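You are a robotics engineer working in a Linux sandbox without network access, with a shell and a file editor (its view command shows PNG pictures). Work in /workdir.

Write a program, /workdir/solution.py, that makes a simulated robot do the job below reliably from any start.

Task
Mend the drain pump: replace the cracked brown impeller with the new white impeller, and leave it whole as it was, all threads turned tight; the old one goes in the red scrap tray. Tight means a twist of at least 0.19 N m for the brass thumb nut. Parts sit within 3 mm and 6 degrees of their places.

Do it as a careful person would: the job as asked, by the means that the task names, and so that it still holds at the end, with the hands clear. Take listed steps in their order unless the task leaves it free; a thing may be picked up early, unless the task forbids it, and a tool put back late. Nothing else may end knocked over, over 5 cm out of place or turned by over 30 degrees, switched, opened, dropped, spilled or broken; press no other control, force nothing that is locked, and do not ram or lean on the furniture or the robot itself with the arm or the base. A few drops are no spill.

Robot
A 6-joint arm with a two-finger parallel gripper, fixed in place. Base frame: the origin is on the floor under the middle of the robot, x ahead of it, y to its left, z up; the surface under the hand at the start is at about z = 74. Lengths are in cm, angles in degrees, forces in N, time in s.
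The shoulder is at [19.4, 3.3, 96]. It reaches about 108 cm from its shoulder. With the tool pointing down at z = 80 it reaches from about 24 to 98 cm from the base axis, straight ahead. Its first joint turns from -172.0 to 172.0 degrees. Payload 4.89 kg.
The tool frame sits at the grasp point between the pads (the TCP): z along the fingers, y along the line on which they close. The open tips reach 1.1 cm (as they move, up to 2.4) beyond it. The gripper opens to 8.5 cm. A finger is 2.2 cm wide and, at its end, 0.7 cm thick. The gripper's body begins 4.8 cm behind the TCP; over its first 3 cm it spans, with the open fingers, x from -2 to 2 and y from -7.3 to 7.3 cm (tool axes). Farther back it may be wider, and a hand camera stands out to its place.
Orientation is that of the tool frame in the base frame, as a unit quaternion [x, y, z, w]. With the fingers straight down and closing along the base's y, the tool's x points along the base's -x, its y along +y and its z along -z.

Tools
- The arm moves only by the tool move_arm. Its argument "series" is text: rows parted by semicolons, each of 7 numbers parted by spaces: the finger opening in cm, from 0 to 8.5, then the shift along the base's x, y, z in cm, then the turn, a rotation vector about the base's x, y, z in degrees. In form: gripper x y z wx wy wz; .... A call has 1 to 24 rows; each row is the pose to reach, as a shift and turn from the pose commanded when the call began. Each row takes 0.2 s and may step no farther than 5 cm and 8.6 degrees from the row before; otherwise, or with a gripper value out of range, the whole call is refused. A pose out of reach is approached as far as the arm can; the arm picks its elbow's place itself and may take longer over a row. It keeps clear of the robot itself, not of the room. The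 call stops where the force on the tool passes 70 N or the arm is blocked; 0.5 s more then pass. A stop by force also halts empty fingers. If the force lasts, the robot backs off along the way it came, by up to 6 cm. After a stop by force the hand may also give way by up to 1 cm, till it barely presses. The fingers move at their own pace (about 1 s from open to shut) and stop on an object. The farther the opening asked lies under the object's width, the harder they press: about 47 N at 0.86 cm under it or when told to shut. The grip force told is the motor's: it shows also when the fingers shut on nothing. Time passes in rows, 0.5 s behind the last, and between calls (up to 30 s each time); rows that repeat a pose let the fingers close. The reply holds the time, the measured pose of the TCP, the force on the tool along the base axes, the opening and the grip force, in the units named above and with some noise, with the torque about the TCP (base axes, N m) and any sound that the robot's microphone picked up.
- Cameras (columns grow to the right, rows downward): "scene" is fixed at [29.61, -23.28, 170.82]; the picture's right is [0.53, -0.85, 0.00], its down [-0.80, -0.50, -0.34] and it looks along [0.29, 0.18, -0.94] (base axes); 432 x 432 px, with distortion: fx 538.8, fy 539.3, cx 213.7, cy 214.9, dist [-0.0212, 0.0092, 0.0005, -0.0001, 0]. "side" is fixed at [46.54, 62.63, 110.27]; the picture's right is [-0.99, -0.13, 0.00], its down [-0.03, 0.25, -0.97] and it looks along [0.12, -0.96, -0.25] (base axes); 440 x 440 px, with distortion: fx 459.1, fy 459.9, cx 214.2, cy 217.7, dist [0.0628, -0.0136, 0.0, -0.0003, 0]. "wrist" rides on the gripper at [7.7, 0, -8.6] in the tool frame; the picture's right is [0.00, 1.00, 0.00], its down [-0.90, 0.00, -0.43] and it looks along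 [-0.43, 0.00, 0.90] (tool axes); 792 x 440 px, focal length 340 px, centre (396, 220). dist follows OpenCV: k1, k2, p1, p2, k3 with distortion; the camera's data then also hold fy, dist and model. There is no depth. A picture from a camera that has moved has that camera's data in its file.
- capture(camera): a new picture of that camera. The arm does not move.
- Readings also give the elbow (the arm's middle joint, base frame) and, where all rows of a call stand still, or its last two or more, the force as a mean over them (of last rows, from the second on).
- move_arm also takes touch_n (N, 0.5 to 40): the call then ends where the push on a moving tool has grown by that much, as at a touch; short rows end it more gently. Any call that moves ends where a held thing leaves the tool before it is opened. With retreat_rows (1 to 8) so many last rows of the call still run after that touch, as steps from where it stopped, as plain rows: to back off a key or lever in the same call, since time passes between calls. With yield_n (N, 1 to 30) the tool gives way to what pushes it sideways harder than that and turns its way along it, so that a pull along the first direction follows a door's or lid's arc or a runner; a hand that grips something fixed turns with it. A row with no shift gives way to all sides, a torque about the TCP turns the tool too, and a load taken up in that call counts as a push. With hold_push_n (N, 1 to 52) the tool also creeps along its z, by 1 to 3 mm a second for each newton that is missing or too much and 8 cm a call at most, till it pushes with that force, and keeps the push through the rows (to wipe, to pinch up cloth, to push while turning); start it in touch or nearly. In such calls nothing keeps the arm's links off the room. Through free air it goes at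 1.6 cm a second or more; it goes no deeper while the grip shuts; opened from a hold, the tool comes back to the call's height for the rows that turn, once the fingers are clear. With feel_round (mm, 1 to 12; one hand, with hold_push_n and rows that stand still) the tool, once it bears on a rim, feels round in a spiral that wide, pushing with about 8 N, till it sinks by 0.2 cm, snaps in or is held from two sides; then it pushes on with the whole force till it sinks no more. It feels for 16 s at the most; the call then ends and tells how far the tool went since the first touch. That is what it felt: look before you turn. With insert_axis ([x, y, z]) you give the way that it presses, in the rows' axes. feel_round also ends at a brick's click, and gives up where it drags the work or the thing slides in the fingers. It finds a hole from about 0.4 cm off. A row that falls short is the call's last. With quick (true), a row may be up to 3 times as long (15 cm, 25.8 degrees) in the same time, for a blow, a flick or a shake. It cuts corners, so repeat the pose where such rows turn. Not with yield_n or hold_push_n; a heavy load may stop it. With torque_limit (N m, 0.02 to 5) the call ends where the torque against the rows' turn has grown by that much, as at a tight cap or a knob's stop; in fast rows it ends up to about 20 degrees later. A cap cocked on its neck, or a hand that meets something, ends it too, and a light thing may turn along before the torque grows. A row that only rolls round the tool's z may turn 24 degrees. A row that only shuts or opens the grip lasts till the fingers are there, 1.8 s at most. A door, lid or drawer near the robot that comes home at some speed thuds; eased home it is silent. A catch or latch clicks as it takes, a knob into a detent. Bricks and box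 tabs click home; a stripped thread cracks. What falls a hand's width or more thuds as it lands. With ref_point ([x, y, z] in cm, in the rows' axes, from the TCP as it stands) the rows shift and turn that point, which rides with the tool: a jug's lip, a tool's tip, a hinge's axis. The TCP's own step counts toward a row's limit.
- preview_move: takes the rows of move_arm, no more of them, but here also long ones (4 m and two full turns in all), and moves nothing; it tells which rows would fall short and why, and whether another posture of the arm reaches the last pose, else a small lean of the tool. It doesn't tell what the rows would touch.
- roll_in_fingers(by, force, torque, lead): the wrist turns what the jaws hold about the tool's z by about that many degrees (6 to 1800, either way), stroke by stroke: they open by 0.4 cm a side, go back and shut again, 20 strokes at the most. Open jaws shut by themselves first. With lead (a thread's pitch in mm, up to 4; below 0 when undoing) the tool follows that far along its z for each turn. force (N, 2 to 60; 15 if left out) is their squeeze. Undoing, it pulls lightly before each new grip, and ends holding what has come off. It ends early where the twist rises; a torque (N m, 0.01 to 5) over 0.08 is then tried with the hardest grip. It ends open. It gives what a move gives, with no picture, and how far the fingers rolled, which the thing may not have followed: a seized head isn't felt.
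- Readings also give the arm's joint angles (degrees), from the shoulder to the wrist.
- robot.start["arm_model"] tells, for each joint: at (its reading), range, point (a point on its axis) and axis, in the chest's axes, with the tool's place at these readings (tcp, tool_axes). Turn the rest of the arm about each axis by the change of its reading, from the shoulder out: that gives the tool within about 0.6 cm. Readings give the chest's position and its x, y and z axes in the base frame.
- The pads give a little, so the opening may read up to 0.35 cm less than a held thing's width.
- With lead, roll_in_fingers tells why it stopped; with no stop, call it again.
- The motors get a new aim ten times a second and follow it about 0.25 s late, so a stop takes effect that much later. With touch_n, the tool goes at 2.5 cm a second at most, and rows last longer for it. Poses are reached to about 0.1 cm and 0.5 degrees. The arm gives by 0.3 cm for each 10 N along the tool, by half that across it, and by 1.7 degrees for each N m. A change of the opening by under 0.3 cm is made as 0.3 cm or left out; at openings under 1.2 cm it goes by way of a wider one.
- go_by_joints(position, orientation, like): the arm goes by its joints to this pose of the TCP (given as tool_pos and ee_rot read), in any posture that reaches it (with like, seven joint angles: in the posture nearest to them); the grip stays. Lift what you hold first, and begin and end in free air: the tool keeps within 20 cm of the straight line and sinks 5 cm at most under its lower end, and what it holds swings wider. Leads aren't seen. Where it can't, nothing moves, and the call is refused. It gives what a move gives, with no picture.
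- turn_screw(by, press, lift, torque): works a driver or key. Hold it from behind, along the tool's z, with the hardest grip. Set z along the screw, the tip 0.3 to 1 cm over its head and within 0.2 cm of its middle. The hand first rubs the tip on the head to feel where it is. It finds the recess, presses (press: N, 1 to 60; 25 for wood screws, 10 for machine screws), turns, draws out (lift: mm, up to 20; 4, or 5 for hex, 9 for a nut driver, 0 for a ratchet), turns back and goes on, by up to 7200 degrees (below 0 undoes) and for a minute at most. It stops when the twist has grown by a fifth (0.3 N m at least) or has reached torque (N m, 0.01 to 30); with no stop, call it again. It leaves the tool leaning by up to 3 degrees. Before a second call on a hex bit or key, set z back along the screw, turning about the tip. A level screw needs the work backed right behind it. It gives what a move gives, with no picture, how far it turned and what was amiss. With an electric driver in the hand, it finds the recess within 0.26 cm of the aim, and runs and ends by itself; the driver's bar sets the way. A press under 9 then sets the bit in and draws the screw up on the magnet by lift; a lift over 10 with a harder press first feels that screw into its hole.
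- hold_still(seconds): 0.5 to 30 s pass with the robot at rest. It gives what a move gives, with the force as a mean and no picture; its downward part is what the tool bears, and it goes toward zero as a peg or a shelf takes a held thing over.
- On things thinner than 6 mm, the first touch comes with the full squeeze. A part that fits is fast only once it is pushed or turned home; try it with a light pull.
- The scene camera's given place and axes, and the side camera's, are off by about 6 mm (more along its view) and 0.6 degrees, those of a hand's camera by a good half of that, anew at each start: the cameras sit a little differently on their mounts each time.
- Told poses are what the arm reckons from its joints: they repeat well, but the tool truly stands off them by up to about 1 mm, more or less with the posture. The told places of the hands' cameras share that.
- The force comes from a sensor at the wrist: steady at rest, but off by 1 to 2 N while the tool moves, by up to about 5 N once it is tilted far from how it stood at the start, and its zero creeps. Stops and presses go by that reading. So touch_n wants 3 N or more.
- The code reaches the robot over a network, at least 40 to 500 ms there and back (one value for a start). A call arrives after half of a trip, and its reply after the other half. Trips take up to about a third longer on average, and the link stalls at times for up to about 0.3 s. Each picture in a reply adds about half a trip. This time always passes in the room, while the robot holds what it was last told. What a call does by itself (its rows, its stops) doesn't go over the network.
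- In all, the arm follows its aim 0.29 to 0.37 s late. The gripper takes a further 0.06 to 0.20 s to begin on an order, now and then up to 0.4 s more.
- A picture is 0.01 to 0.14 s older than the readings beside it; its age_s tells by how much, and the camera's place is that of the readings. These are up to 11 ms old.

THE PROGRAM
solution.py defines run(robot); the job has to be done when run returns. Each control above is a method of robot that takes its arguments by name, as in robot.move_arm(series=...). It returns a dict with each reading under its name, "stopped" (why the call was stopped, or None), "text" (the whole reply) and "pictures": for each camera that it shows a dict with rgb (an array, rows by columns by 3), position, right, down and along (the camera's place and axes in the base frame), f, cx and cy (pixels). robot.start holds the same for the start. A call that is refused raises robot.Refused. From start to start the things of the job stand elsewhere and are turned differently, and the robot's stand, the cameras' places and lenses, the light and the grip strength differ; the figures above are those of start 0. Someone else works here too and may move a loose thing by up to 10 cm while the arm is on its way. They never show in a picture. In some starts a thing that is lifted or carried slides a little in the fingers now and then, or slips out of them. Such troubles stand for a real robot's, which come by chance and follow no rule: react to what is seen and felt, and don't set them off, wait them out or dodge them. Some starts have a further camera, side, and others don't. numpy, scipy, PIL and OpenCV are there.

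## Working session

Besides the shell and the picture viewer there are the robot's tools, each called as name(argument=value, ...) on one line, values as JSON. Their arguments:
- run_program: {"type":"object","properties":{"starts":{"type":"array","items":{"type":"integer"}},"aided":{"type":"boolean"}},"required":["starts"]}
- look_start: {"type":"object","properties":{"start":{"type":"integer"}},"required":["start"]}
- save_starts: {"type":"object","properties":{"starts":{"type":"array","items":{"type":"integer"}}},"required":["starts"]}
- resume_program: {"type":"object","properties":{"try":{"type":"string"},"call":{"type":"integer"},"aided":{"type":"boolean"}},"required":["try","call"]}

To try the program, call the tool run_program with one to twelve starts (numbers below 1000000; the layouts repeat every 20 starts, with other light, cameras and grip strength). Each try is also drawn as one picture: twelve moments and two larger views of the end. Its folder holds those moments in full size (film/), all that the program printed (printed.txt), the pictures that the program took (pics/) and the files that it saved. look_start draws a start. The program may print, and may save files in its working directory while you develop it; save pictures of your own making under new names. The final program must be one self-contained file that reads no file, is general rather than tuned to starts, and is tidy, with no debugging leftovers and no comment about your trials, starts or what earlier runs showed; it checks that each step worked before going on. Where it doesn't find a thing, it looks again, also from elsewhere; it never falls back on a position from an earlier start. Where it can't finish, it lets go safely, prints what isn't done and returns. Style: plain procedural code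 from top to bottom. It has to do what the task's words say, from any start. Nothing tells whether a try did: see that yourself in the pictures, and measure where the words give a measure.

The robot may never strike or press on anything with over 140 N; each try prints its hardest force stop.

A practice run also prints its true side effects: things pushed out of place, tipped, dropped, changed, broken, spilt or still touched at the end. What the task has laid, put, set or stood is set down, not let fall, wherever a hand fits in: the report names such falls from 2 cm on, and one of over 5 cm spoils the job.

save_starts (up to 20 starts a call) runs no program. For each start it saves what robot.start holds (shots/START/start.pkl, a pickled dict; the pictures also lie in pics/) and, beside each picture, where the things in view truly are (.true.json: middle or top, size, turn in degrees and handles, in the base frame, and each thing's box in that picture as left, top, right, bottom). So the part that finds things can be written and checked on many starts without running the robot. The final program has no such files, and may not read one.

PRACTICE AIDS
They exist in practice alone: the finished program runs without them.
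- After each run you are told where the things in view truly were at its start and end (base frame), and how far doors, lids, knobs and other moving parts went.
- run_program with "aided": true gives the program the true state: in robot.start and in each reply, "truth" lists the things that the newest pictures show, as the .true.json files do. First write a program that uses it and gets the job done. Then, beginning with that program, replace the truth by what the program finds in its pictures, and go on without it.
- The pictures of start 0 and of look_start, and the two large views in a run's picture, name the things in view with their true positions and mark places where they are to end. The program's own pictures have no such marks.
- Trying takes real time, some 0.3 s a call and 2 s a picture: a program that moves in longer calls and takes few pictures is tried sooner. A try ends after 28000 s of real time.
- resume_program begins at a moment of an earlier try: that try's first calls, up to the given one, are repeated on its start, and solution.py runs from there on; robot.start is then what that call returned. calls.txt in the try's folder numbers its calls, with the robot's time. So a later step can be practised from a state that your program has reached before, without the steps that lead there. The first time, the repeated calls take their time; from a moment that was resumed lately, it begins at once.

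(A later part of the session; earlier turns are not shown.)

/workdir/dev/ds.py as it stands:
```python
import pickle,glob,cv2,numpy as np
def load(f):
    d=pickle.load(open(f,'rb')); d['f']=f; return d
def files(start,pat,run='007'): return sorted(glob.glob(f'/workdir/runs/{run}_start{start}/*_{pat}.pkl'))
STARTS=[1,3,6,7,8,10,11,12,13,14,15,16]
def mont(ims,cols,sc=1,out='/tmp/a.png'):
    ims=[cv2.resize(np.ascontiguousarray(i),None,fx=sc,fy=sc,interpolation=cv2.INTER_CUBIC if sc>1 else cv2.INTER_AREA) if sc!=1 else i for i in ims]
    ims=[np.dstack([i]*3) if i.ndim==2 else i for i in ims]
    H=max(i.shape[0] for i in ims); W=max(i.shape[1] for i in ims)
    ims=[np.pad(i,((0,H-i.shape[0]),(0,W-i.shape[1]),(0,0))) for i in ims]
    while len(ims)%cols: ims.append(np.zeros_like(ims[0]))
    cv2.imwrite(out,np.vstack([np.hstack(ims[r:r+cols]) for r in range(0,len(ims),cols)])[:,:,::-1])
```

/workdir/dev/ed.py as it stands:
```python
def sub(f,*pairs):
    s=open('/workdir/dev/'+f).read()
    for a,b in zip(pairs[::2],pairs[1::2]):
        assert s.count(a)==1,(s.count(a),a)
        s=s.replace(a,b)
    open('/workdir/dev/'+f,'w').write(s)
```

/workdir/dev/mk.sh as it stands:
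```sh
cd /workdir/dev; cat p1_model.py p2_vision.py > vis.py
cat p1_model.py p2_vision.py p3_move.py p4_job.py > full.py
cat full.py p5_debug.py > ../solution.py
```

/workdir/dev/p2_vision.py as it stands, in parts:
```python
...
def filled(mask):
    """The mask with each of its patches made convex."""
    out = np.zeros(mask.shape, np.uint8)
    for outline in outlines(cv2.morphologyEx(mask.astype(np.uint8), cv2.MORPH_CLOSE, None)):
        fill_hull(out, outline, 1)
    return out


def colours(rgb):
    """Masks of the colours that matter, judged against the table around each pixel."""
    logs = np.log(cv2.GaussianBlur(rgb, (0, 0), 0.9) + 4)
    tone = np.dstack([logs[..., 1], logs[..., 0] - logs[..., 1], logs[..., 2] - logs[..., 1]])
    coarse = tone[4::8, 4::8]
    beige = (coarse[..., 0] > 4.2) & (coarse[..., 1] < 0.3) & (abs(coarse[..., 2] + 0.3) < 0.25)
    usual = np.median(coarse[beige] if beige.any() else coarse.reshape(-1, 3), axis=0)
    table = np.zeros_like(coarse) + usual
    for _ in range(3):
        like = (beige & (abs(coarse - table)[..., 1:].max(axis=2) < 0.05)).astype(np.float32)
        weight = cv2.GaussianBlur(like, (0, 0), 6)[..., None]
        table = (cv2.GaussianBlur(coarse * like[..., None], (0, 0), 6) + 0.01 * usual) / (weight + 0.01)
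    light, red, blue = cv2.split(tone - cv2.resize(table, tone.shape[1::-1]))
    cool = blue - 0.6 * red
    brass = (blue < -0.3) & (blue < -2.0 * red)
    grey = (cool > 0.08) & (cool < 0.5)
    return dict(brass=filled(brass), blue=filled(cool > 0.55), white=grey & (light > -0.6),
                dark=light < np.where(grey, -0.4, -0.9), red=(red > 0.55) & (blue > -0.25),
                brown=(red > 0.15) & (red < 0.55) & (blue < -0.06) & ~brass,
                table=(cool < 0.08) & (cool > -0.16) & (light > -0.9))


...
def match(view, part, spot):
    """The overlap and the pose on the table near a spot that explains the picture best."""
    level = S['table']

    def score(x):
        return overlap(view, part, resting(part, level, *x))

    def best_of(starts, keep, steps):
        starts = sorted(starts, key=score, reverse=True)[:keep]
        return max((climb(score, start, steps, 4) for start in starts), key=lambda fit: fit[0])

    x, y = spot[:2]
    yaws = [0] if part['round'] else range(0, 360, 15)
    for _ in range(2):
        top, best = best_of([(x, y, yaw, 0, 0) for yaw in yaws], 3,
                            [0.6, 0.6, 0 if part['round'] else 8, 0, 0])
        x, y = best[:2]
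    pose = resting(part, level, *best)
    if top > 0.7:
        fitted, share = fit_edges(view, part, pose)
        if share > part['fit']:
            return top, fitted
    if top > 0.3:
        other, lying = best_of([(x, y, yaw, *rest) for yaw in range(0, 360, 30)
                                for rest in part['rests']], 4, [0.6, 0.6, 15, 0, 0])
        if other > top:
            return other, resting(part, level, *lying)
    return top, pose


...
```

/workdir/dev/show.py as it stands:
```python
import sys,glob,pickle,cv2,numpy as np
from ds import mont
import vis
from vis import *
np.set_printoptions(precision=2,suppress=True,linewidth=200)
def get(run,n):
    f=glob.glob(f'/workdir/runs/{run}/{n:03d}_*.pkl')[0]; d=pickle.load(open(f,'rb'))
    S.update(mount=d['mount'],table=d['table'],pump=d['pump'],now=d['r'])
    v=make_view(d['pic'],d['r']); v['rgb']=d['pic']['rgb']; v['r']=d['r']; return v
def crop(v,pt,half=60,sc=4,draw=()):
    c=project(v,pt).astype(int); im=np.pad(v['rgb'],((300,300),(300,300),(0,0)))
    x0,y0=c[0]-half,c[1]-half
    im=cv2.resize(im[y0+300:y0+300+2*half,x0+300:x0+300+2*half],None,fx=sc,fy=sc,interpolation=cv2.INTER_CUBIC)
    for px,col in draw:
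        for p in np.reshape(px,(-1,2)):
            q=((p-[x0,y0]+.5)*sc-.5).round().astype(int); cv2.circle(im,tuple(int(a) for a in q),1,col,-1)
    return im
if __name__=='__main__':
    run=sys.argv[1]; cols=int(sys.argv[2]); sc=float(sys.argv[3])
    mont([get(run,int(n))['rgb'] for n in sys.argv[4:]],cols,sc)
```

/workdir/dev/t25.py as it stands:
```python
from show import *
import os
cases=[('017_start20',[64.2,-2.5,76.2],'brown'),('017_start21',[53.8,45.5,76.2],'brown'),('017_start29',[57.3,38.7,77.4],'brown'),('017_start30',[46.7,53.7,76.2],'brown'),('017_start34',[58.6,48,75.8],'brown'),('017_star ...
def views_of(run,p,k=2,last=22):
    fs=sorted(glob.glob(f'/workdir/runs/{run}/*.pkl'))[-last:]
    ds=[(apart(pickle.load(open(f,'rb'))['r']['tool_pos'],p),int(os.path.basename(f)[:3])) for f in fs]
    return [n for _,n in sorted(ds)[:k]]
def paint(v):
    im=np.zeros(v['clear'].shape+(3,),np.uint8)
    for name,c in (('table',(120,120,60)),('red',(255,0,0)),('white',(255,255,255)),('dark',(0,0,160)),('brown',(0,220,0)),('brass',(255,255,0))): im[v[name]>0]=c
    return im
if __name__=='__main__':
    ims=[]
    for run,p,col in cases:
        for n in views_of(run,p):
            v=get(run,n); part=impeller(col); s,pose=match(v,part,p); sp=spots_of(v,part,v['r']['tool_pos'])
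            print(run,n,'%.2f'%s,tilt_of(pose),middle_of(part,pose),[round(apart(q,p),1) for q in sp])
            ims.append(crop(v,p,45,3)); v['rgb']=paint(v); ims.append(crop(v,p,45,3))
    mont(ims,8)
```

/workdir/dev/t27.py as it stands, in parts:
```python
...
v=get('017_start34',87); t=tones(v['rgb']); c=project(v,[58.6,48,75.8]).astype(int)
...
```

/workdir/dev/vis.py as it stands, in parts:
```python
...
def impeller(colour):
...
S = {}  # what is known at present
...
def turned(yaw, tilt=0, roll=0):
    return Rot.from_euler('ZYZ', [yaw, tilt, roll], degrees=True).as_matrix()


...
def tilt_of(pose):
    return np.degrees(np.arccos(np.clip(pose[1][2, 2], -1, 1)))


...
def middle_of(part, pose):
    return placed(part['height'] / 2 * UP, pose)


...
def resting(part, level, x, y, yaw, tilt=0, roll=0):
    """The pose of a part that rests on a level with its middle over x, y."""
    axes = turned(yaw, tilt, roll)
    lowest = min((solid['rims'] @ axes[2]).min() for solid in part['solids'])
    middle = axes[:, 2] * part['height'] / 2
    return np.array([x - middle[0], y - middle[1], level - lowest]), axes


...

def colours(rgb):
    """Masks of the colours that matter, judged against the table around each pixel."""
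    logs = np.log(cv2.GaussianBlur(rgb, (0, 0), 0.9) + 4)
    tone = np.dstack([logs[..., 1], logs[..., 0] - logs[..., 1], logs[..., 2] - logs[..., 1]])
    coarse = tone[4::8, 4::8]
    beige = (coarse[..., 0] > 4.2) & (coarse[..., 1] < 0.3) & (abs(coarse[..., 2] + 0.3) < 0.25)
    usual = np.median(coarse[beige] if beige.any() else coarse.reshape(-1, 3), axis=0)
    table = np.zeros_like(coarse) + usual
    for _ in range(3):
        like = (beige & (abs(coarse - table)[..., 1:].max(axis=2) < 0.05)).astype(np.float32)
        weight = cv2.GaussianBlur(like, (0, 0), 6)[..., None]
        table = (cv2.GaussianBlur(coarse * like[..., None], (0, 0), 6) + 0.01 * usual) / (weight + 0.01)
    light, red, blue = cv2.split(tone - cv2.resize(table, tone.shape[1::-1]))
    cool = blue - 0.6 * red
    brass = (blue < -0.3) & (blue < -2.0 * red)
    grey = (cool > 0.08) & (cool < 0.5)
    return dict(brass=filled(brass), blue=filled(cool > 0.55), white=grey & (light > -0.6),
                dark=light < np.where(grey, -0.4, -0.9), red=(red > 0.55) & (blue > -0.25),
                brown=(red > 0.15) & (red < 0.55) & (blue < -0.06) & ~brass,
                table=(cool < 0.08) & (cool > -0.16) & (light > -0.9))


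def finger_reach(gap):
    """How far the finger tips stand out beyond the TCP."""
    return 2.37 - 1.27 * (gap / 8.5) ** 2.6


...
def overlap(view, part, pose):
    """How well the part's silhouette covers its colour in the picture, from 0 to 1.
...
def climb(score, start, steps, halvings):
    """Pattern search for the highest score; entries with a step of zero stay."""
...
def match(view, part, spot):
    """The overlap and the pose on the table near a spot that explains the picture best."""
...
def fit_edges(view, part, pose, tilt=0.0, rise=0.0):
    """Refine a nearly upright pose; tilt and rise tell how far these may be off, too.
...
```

View /tmp/a.png

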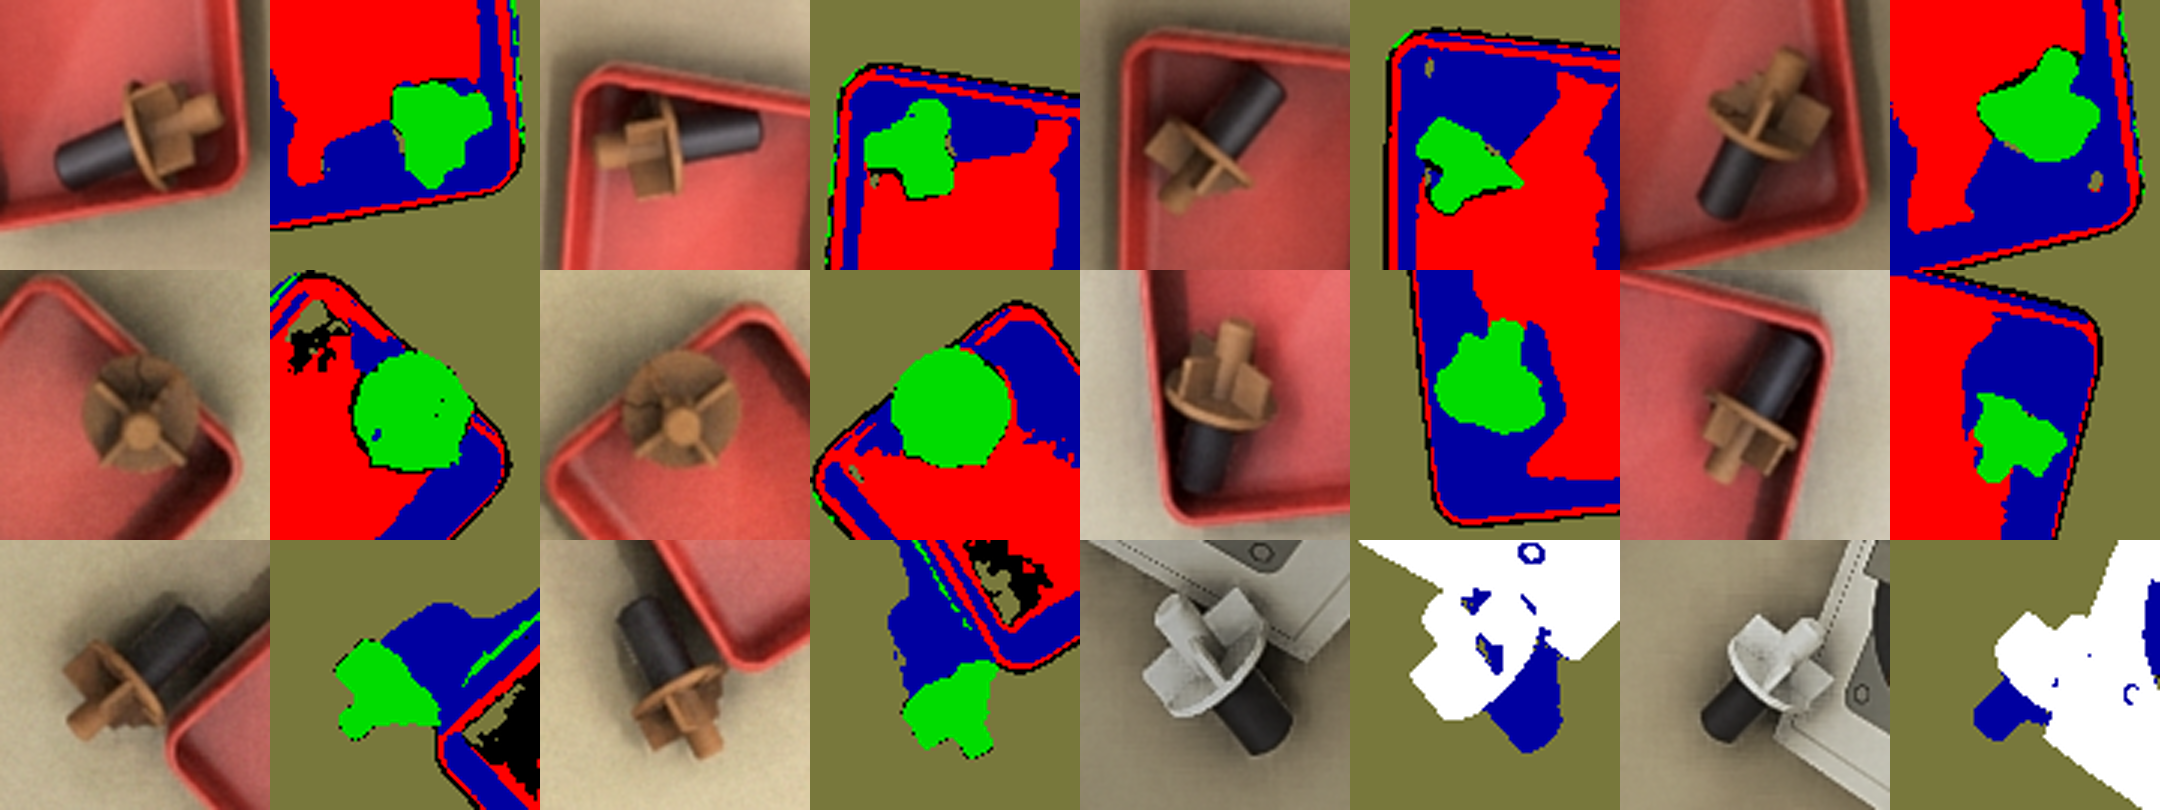

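```bash
cd /workdir/dev; python - <<'E'
from ed import sub
sub('p2_vision.py',"dark=light < np.where(grey, -0.4, -0.9), red","dark=(light + red < np.where(grey, -0.4, -0.7)) & (blue > 0), red")
E
sh mk.sh; python t25.py
```

```text
017_start20 111 0.77 72.0 [64.2  -2.72 75.9 ] [1.0, 36.8]
017_start20 99 0.69 72.0 [64.2 -2.5 75.9] [1.0, 26.4]
017_start21 57 0.69 72.0 [53.88 45.73 75.82] [1.0]
017_start21 69 0.75 72.0 [54.02 45.58 75.82] [1.0, 39.7, 47.1, 52.7, 26.6, 48.0]
017_start29 71 0.85 0.0 [57.06 38.6  77.03] [0.4, 44.1]
017_start29 72 0.93 0.0 [57.21 38.77 77.03] [0.1, 29.0]
017_start30 103 0.74 72.0 [46.78 53.55 75.85] [0.8, 40.4, 43.8]
017_start30 89 0.73 72.0 [46.55 53.7  75.85] [0.9, 43.0, 42.4]
017_start34 87 0.76 72.0 [58.83 48.   75.93] [1.0, 39.7, 37.4]
017_start34 88 0.79 72.0 [58.83 48.   75.93] [0.8]
017_start31 95 0.63 72.0 [85.75 36.38 75.88] [3.2, 43.0, 44.8, 18.4, 24.5, 22.8, 15.3, 14.1]
017_start31 105 0.61 72.0 [85.75 36.3  75.88] [23.8, 20.1, 1.3, 16.8, 11.8, 20.2, 9.2, 11.8]
```

View /tmp/a.png

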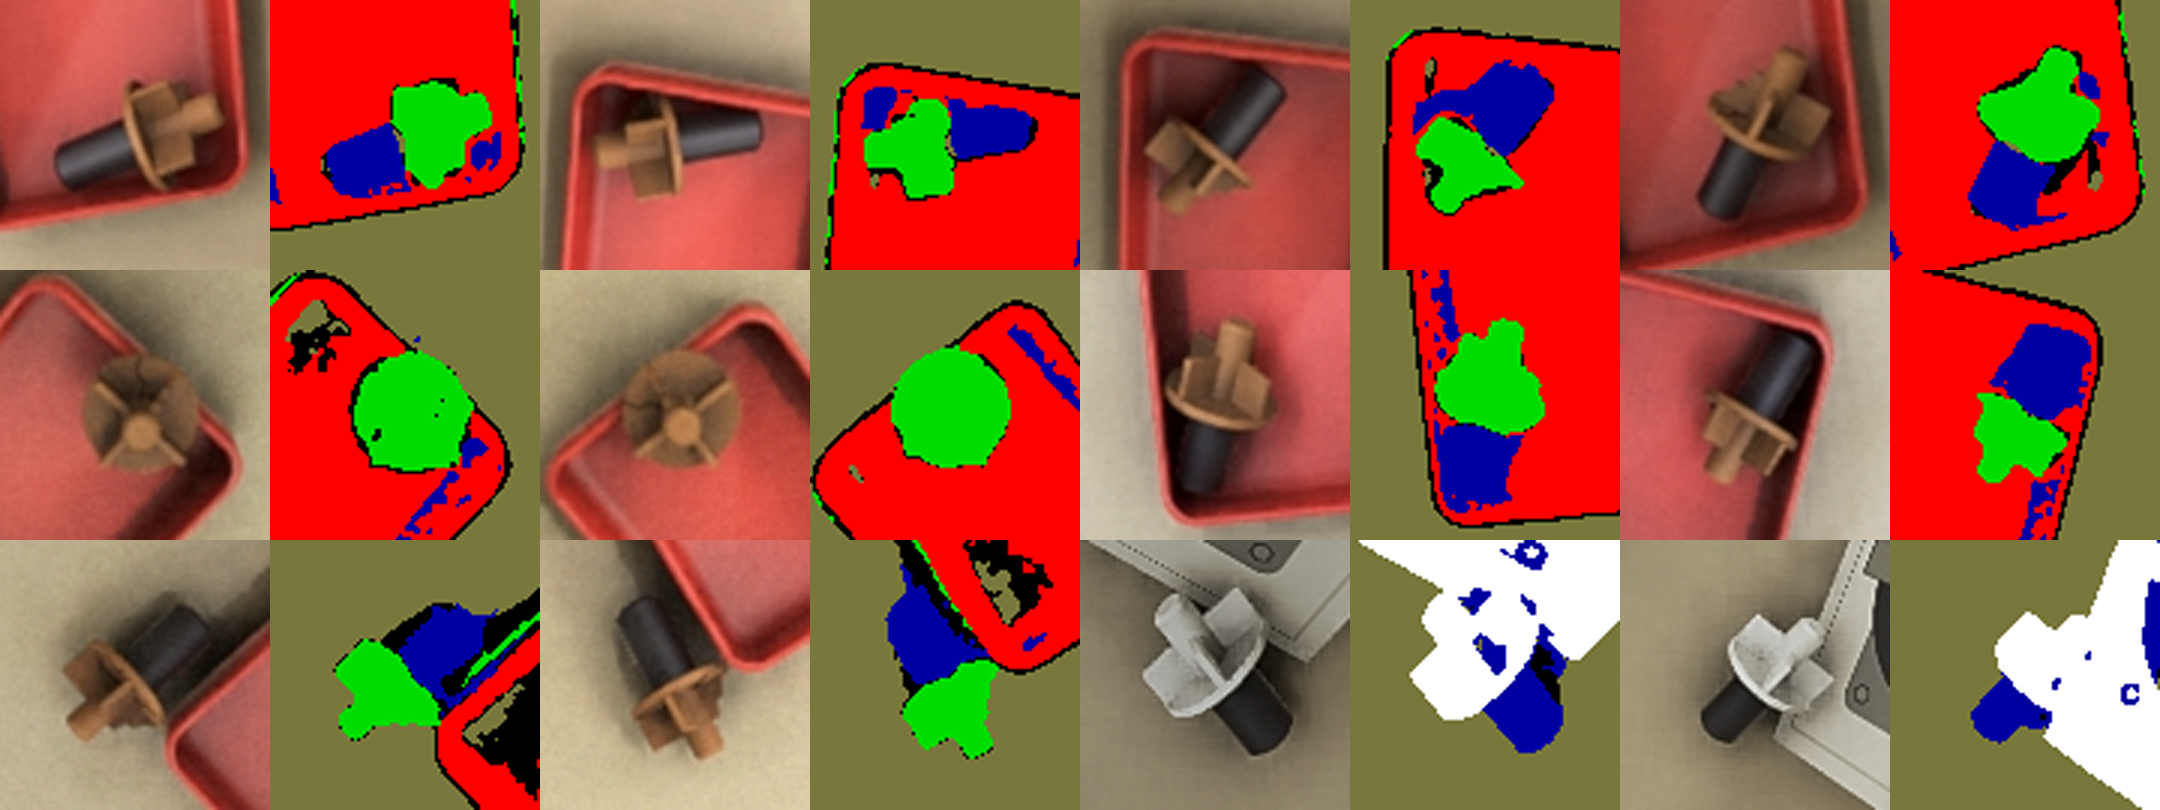

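```bash
cd /workdir/dev; cat > t28.py <<'E'
from show import *
import re,os,sys
from multiprocessing import Pool
import t25
src=open('vis.py').read()
RULES={'old':"light < np.where(grey, -0.4, -0.9)",'a':"(light + red < np.where(grey, -0.4, -0.7)) & (blue > 0)",
 'b':"(light + red < np.where(grey, -0.4, -0.85)) & (blue > 0.02)",
 'c':"(light + np.maximum(red,0) < -0.4 - red) & (blue > 0.03)",
 'd':"(light + 1.5*red < -0.4) & (blue > 0.03)"}
def setrule(r):
    body=src[src.index('def colours'):src.index('def finger_reach')]
    body=re.sub(r"dark=.*?, red=\(red > 0.55\)", "dark="+RULES[r]+", red=(red > 0.55)", body, flags=re.S)
    exec(body, vis.__dict__)
cases=[]
for run in sorted(os.listdir('/workdir/runs')):
    if not re.match('01[3-7]_start',run) : continue
    f=f'/workdir/runs/{run}/log.txt'
    if not os.path.exists(f): continue
    cur=None; k=0
    for l in open(f):
        m=re.match(r'\s*([\d.]+)\s+>search a=\((.*?)\)',l)
        if m: cur=m.group(2)
        m=re.match(r'\s*([\d.]+)\s+<search r=None pose=P\(\[(.*?)\] t(\d+) y([-\d.]+)',l)
        if m and 'impeller' in cur:
            t=float(m.group(1)); p=np.array(m.group(2).split(),float); tl=float(m.group(3))
            fs=[(int(os.path.basename(g)[:3]),int(os.path.basename(g)[4:-4])) for g in glob.glob(f'/workdir/runs/{run}/*.pkl')]
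            n=max(a for a,b in fs if b<=t)
            mid=p+turned(float(m.group(4)),tl)[:,2]*3
            if p[2]<77: cases.append((run,n,mid,'white' if 'new' in cur else 'brown',tl))
for run,p,col in t25.cases:
    for n in t25.views_of(run,p): cases.append((run,n,np.array(p),col,-1))
def one(c):
    out=[]
    for r in RULES:
        setrule(r); v=get(c[0],c[1]); s,pose=match(v,impeller(c[3]),c[2]); out.append(s)
    return out
if __name__=='__main__':
    R=np.array(Pool(os.cpu_count()).map(one,cases))
    for name,sel in (('upright white',lambda c:c[3]=='white' and c[4]==0),('lying white',lambda c:c[3]=='white' and c[4]>0),('brown',lambda c:c[3]=='brown' and c[4]>=0),('hard',lambda c:c[4]<0)):
        k=np.array([sel(c) for c in cases]); print(name,k.sum(),'mean',R[k].mean(0),'min',R[k].min(0),'p10',np.percentile(R[k],10,axis=0))
E
nproc; time python t28.py; grep -h " seen " /workdir/runs/01[3-7]*/log.txt | grep -o "(0\.[0-9]*," | sort | uniq -c | head -30
```

```text
2
upright white 46 mean [0.93 0.93 0.93 0.93 0.93] min [0.86 0.83 0.82 0.82 0.82] p10 [0.9 0.9 0.9 0.9 0.9]
lying white 22 mean [0.72 0.72 0.72 0.7  0.7 ] min [0.41 0.41 0.41 0.41 0.41] p10 [0.41 0.41 0.41 0.41 0.41]
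brown 8 mean [0.8  0.76 0.76 0.77 0.77] min [0.73 0.56 0.57 0.63 0.63] p10 [0.73 0.63 0.64 0.66 0.65]
hard 12 mean [0.56 0.75 0.77 0.79 0.77] min [0.45 0.61 0.61 0.61 0.61] p10 [0.46 0.64 0.64 0.65 0.64]
     36 (0.45,
     78 (0.46,
     55 (0.47,
     63 (0.48,
     73 (0.49,
     59 (0.50,
     78 (0.51,
     79 (0.52,
     79 (0.53,
     72 (0.54,
     59 (0.55,
     40 (0.56,
     30 (0.57,
     25 (0.58,
     23 (0.59,
     17 (0.60,
     21 (0.61,
      8 (0.62,
     12 (0.63,
     13 (0.64,
      8 (0.65,
     13 (0.66,
      9 (0.67,
     15 (0.68,
     11 (0.69,
     11 (0.70,
      1 (0.71,
      7 (0.72,
      4 (0.73,
      3 (0.74,
real	0m17.282s
user	0m28.718s
sys	0m2.353s
```

```bash
cd /workdir/dev; cat > t29.py <<'E'
from t28 import *
ims=[]
for c in cases:
    if c[4]<0 or (c[3]=='white' and c[4]==0): continue
    o=one(c)
    if min(o)<0.72:
        print(c,np.array(o))
        setrule('c'); v=get(c[0],c[1]); ims.append(crop(v,c[2],45,3)); v['rgb']=t25.paint(v); ims.append(crop(v,c[2],45,3))
mont(ims,8)
E
python t29.py
```

```text
('016_start20', 57, array([ 56.26, -21.17,  76.38]), 'white', 96.0) [0.42 0.41 0.41 0.41 0.41]
('016_start20', 79, array([ 55.98, -20.91,  76.34]), 'white', 92.0) [0.41 0.41 0.41 0.41 0.41]
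('016_start20', 85, array([ 55.12, -20.1 ,  76.46]), 'white', 97.0) [0.41 0.41 0.41 0.41 0.41]
('016_start20', 119, array([ 55.92, -20.77,  76.37]), 'white', 95.0) [0.41 0.41 0.41 0.41 0.41]
('016_start20', 125, array([ 56.45, -22.2 ,  76.23]), 'white', 84.0) [0.42 0.42 0.42 0.42 0.42]
('016_start20', 131, array([ 56.48, -21.77,  76.36]), 'white', 98.0) [0.41 0.41 0.41 0.41 0.41]
('016_start20', 159, array([ 55.72, -20.49,  76.38]), 'white', 94.0) [0.42 0.41 0.41 0.41 0.41]
('016_start25', 56, array([59.98, -5.71, 75.84]), 'brown', 72.0) [0.78 0.7  0.73 0.67 0.67]
('017_start23', 118, array([17.31, 54.74, 75.82]), 'brown', 72.0) [0.73 0.66 0.68 0.63 0.63]
('017_start31', 41, array([65.63, 44.81, 75.86]), 'brown', 72.0) [0.81 0.56 0.57 0.82 0.82]
```

View /tmp/a.png

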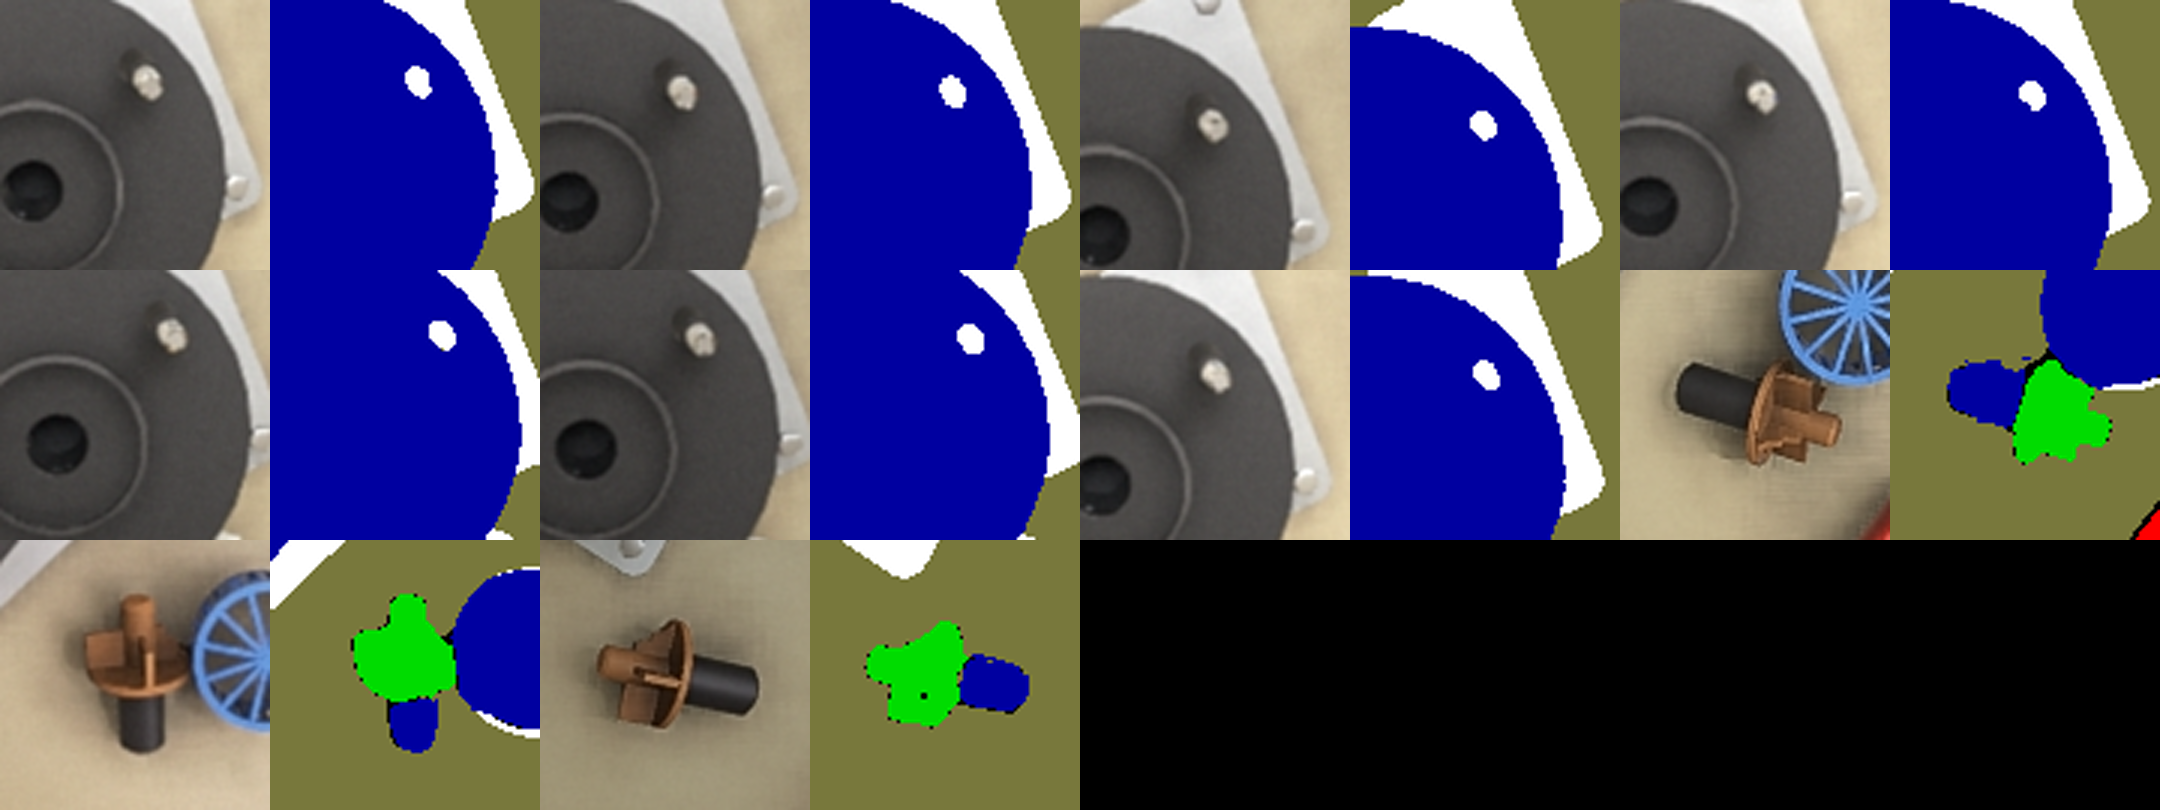

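```bash
cd /workdir/dev; python - <<'E'
from ed import sub
sub('t28.py',""" 'd':"(light + 1.5*red < -0.4) & (blue > 0.03)"}""",""" 'd':"(light + 2*abs(red) < -0.4) & (blue > 0.03) & (cool < 0.5)", 'e':"(light + 2*red < -0.4) & (blue > 0.03) & (cool < 0.5)", 'f':"(light + 1.7*np.maximum(red,0) < -0.4) & (blue > 0.03) & (cool < 0.5)"}""")
sub('t28.py',"if p[2]<77:","if p[2]<77 and run!='016_start20':")
E
python t28.py
```

```text
upright white 45 mean [0.93 0.93 0.93 0.93 0.93 0.93 0.93] min [0.86 0.83 0.82 0.82 0.82 0.82 0.82] p10 [0.89 0.89 0.89 0.9  0.9  0.9  0.9 ]
lying white 15 mean [0.86 0.87 0.86 0.84 0.83 0.84 0.84] min [0.74 0.74 0.77 0.76 0.76 0.75 0.76] p10 [0.84 0.83 0.82 0.79 0.78 0.79 0.79]
brown 8 mean [0.8  0.76 0.76 0.77 0.8  0.8  0.8 ] min [0.73 0.56 0.57 0.63 0.73 0.72 0.73] p10 [0.73 0.63 0.64 0.66 0.76 0.75 0.76]
hard 12 mean [0.56 0.75 0.77 0.79 0.79 0.79 0.78] min [0.45 0.61 0.61 0.61 0.61 0.61 0.61] p10 [0.46 0.64 0.64 0.65 0.65 0.64 0.65]
```

```bash
cd /workdir/dev; python - <<'E'
from ed import sub
sub('t28.py',""" 'd':""",""" 'h':"(light < np.where(grey, -0.4, -0.9)) & (blue > 0.03) & (light + 2*red < -0.4)", 'd':""")
E
python t28.py
```

```text
upright white 45 mean [0.93 0.93 0.93 0.93 0.93 0.93 0.93 0.93] min [0.86 0.83 0.82 0.82 0.82 0.82 0.82 0.82] p10 [0.89 0.89 0.89 0.9  0.89 0.9  0.9  0.9 ]
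lying white 15 mean [0.86 0.87 0.86 0.84 0.85 0.83 0.84 0.84] min [0.74 0.74 0.77 0.76 0.77 0.76 0.75 0.76] p10 [0.84 0.83 0.82 0.79 0.81 0.78 0.79 0.79]
brown 8 mean [0.8  0.76 0.76 0.77 0.77 0.8  0.8  0.8 ] min [0.73 0.56 0.57 0.63 0.57 0.73 0.72 0.73] p10 [0.73 0.63 0.64 0.66 0.67 0.76 0.75 0.76]
hard 12 mean [0.56 0.75 0.77 0.79 0.79 0.79 0.79 0.78] min [0.45 0.61 0.61 0.61 0.61 0.61 0.61 0.61] p10 [0.46 0.64 0.64 0.65 0.65 0.65 0.64 0.65]
```

```bash
cd /workdir/dev; cat > t30.py <<'E'
from t28 import *
c=('017_start31', 41, np.array([65.63, 44.81, 75.86]), 'brown', 72.0)
for r in 'hd':
    setrule(r); v=get(c[0],c[1]); part=impeller('brown'); s,pose=match(v,part,c[2]); print(r,s,tilt_of(pose),middle_of(part,pose),fit_edges(v,part,pose)[1])
    print([round(overlap(v,part,resting(part,S['table'],*c[2][:2],y,72)),2) for y in range(0,360,30)])
    x=climb(lambda x: overlap(v,part,resting(part,S['table'],*x)),[*c[2][:2],0,0,0],[.6,.6,0,0,0],4); print(x)
    print([round(overlap(v,part,resting(part,S['table'],*x[1][:2],y,72)),2) for y in range(0,360,30)])
E
python t30.py
```

```text
h 0.569811320754717 0.0 [66.53 43.91 77.12] 0.32653061224489793
[0.52, 0.33, 0.23, 0.15, 0.11, 0.12, 0.16, 0.21, 0.25, 0.31, 0.48, 0.78]
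(0.569811320754717, array([66.53, 43.91,  0.  ,  0.  ,  0.  ]))
[0.26, 0.32, 0.35, 0.34, 0.34, 0.33, 0.28, 0.25, 0.26, 0.28, 0.28, 0.32]
d 0.8139711465451784 72.0 [65.63 44.81 75.88] 0.4339622641509434
[0.54, 0.34, 0.23, 0.15, 0.11, 0.12, 0.16, 0.21, 0.25, 0.31, 0.47, 0.78]
(0.5642750373692078, array([66.53, 43.91,  0.  ,  0.  ,  0.  ]))
[0.26, 0.31, 0.35, 0.34, 0.34, 0.33, 0.28, 0.25, 0.26, 0.27, 0.28, 0.33]
```

```bash
cd /workdir/dev; python - <<'E'
from ed import sub
sub('p2_vision.py',"""    return dict(brass=filled(brass), blue=filled(cool > 0.55), white=grey & (light > -0.6),
                dark=(light + red < np.where(grey, -0.4, -0.7)) & (blue > 0), red=(red > 0.55) & (blue > -0.25),
""","""    dark = (light < np.where(grey, -0.4, -0.9)) & (blue > 0.03) & (light + 2 * red < -0.4)
    return dict(brass=filled(brass), blue=filled(cool > 0.55), white=grey & (light > -0.6),
                dark=dark, red=(red > 0.55) & (blue > -0.25),
""")
sub('p2_vision.py',"""        other, lying = best_of([(x, y, yaw, *rest) for yaw in range(0, 360, 30)
                                for rest in part['rests']], 4, [0.6, 0.6, 15, 0, 0])
""","""        starts = [(*([x, y] - back * turned(yaw)[:2, 0]), yaw, *rest)
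                  for yaw in range(0, 360, 30) for back in (0, 1.3) for rest in part['rests']]
        other, lying = best_of(starts, 5, [0.6, 0.6, 15, 0, 0])
""")
E
sh mk.sh; python t28.py
```

```text
upright white 45 mean [0.93 0.93 0.93 0.93 0.93 0.93 0.93 0.93] min [0.86 0.83 0.82 0.82 0.82 0.82 0.82 0.82] p10 [0.89 0.89 0.89 0.9  0.89 0.9  0.9  0.9 ]
lying white 15 mean [0.86 0.87 0.86 0.84 0.86 0.84 0.84 0.84] min [0.75 0.74 0.78 0.76 0.78 0.76 0.76 0.76] p10 [0.84 0.84 0.83 0.79 0.82 0.78 0.79 0.79]
brown 8 mean [0.8  0.8  0.79 0.78 0.8  0.8  0.8  0.8 ] min [0.72 0.66 0.68 0.64 0.71 0.72 0.72 0.72] p10 [0.73 0.69 0.72 0.66 0.76 0.76 0.75 0.76]
hard 12 mean [0.58 0.75 0.77 0.8  0.8  0.8  0.8  0.78] min [0.49 0.61 0.61 0.61 0.61 0.61 0.61 0.61] p10 [0.5  0.64 0.64 0.65 0.65 0.66 0.64 0.65]
```

```bash
cd /workdir/dev; tail -25 ../runs/017_start27/log.txt | cut -c1-260; echo; grep -n "take\|study\|stand_up" ../runs/017_start33/log.txt | tail -22 | cut -c1-240
```

```text
 797.8   look share=0.00 overlap=0.00 | [48.43, 19.83, 91.49] F[0.2, -0.7, -0.6] g6.75/0.1 j-37
 797.8  <study r=False pose=P([48.43 19.84 74.01] t0 y0.0) | [48.43, 19.83, 91.49] F[0.2, -0.7, -0.6] g6.75/0.1 j-37
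 797.8  >search a=(strainer) | [48.43, 19.83, 91.49] F[0.2, -0.7, -0.6] g6.75/0.1 j-37
 801.7   seen fits=((0.93,[40.17 23.95 75.71])) | [48.45, 19.86, 105.03] F[0.1, -0.7, -0.6] g8.53/0.1 j-16
 804.0   confirm score=0.94 off=0.02 | [40.1, 23.98, 105.02] F[0.3, -1.3, -0.8] g8.53/0.0 j-58
 804.0  <search r=None pose=P([40.18 23.97 74.01] t0 y0.0) | [40.1, 23.98, 105.02] F[0.3, -1.3, -0.8] g8.53/0.0 j-58
 812.6   look share=0.94 overlap=0.97 | [40.19, 23.99, 91.53] F[-0.5, -0.8, -0.5] g6.83/0.0 j-59
 812.6  <study r=True pose=P([40.17 23.97 77.41] t180 y180.0) | [40.19, 23.99, 91.53] F[-0.5, -0.8, -0.5] g6.83/0.0 j-59
 812.6  >stand_up a=(strainer) | [40.19, 23.99, 91.53] F[-0.5, -0.8, -0.5] g6.83/0.0 j-59
 812.6   plan plan=(1.52,(1.70,5.20,105,28,1.06),-58.00) | [40.19, 23.99, 91.53] F[-0.5, -0.8, -0.5] g6.83/0.0 j-59
 823.3   again score=0.99 shift=[0. 0. 0.] | [40.92, 21.26, 80.91] F[0.9, -0.8, 0.3] g7.45/0.0 j-112
 827.2   reached short=[-0.02 -0.03 -0.05] | [40.27, 23.5, 76.51] F[1.0, -0.8, 0.1] g7.45/0.1 j-108
 830.9   site cost=0.08 spot=[48.41 20.15 74.01] over=13.80 | [40.29, 23.5, 78.02] F[0.8, -1.0, -0.6] g5.13/19.4 j-108
 849.3   release off=[0.03 0.06 0.02] | [48.84, 19.5, 77.22] F[1.7, -1.2, 0.9] g5.13/19.7 j30 STOP
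 851.8  <stand_up r=None pose=P([49.23 18.67 76.81] t94 y-61.0) | [50.85, 15.8, 79.89] F[1.4, -0.6, 0.6] g7.45/0.1 j28
 857.0   lowfit share=0.31 d=[-0.07  0.1   0.  ] n=101 | [48.47, 20.08, 91.55] F[0.7, -0.9, -0.3] g8.53/0.1 j-16
 857.0   look share=0.31 overlap=0.60 | [48.47, 20.08, 91.55] F[0.7, -0.9, -0.3] g8.53/0.1 j-16
 857.0   lowfit share=0.30 d=[0.12 0.11 0.  ] n=101 | [48.47, 20.08, 91.55] F[0.7, -0.9, -0.3] g8.53/0.1 j-16
 857.0  <study r=True pose=P([48.96 18.16 76.58] t90 y116.6) | [48.47, 20.08, 91.55] F[0.7, -0.9, -0.3] g8.53/0.1 j-16
 857.0  >stand_up a=(strainer) | [48.47, 20.08, 91.55] F[0.7, -0.9, -0.3] g8.53/0.1 j-16
 857.0   plan plan=(1.52,(1.70,5.20,-60.00,28,1.10),-58.00) | [48.47, 20.08, 91.55] F[0.7, -0.9, -0.3] g8.53/0.1 j-16
 868.2   again score=0.98 shift=[ 0.   -0.07  0.  ] | [46.67, 22.04, 81.78] F[0.0, -1.1, -1.1] g7.45/0.1 j85
 871.9   reached short=[-0.03 -0.03 -0.  ] | [47.87, 19.89, 77.39] F[0.4, -1.1, -1.1] g7.45/0.0 j82
 874.7   site cost=0.00 spot=[48.11 19.63 74.01] over=2 | [47.86, 19.91, 78.95] F[0.2, -0.9, -1.6] g5.29/16.7 j82
 876.2   STOPPED stopped in row 2: the held thing left the tool; the commanded pose is now the measured one  | [47.87, 19.93, 81.4] F[0.2, -0.7, -1.3] g5.13/6.5 j82 STOP

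43: 259.4  <study r=False pose=P([69.81 26.8  84.03] t0 y-44.9) | [69.87, 26.9, 93.66] F[0.3, -0.2, 0.0] g4.52/0.1 j27
49: 268.0  <study r=True pose=P([76.14 13.8  74.03] t0 y0.0) | [76.1, 13.87, 91.52] F[0.2, 0.2, 0.4] g4.52/0.1 j-90
50: 279.2  <take r=False pose=P([76.16 13.83 74.03] t0 y0.0) | [76.21, 13.82, 82.76] F[0.4, -0.2, -0.3] g4.52/0.1 j-90
52: 282.0  <study r=True pose=P([76.15 13.83 74.03] t0 y0.0) | [76.12, 13.77, 91.48] F[0.2, 0.3, -0.1] g4.52/0.0 j-90
53: 293.0  <take r=False pose=P([76.17 13.81 74.03] t0 y0.0) | [76.18, 13.77, 82.76] F[0.7, 0.1, -0.1] g4.52/0.0 j-90
55: 295.7  <study r=True pose=P([76.14 13.84 74.03] t0 y0.0) | [76.23, 13.85, 91.57] F[-0.2, 0.4, 0.0] g4.52/0.1 j-90
56: 306.9  <take r=False pose=P([76.15 13.82 74.03] t0 y0.0) | [76.12, 13.86, 82.74] F[-0.3, 0.4, 0.2] g4.52/0.0 j-89
58: 309.6  <study r=True pose=P([76.13 13.82 74.03] t0 y0.0) | [76.12, 13.86, 91.53] F[0.1, 0.6, 0.0] g4.52/0.1 j-90
59: 321.0  <take r=False pose=P([76.18 13.81 74.03] t0 y0.0) | [76.2, 13.86, 82.77] F[0.2, 0.3, 0.0] g4.52/0.1 j-90
61: 323.7  <study r=True pose=P([76.17 13.82 74.03] t0 y0.0) | [76.25, 13.77, 91.49] F[0.1, 0.6, -0.1] g4.52/0.0 j-90
62: 335.0  <take r=False pose=P([76.16 13.85 74.03] t0 y0.0) | [76.19, 13.87, 82.73] F[0.1, 0.2, -0.4] g4.52/0.0 j-90
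64: 337.8  <study r=True pose=P([76.15 13.82 74.03] t0 y0.0) | [76.16, 13.86, 91.47] F[-0.3, 0.5, -0.5] g4.52/0.1 j-90
65: 348.9  <take r=False pose=P([76.15 13.81 74.03] t0 y0.0) | [76.15, 13.81, 82.73] F[0.2, -0.1, 0.0] g4.52/0.0 j-90
67: 351.6  <study r=True pose=P([76.12 13.84 74.03] t0 y0.0) | [76.12, 13.82, 91.54] F[-0.1, 0.4, 0.0] g4.52/0.1 j-90
68: 363.0  <take r=False pose=P([76.16 13.79 74.03] t0 y0.0) | [76.15, 13.76, 82.73] F[0.2, 0.0, -0.3] g4.52/0.1 j-90
70: 365.7  <study r=True pose=P([76.14 13.8  74.03] t0 y0.0) | [76.23, 13.78, 91.53] F[0.6, 0.3, -0.8] g4.52/0.0 j-89
71: 377.1  <take r=False pose=P([76.15 13.82 74.03] t0 y0.0) | [76.09, 13.79, 82.72] F[0.3, 0.1, -0.1] g4.52/0.1 j-90
```

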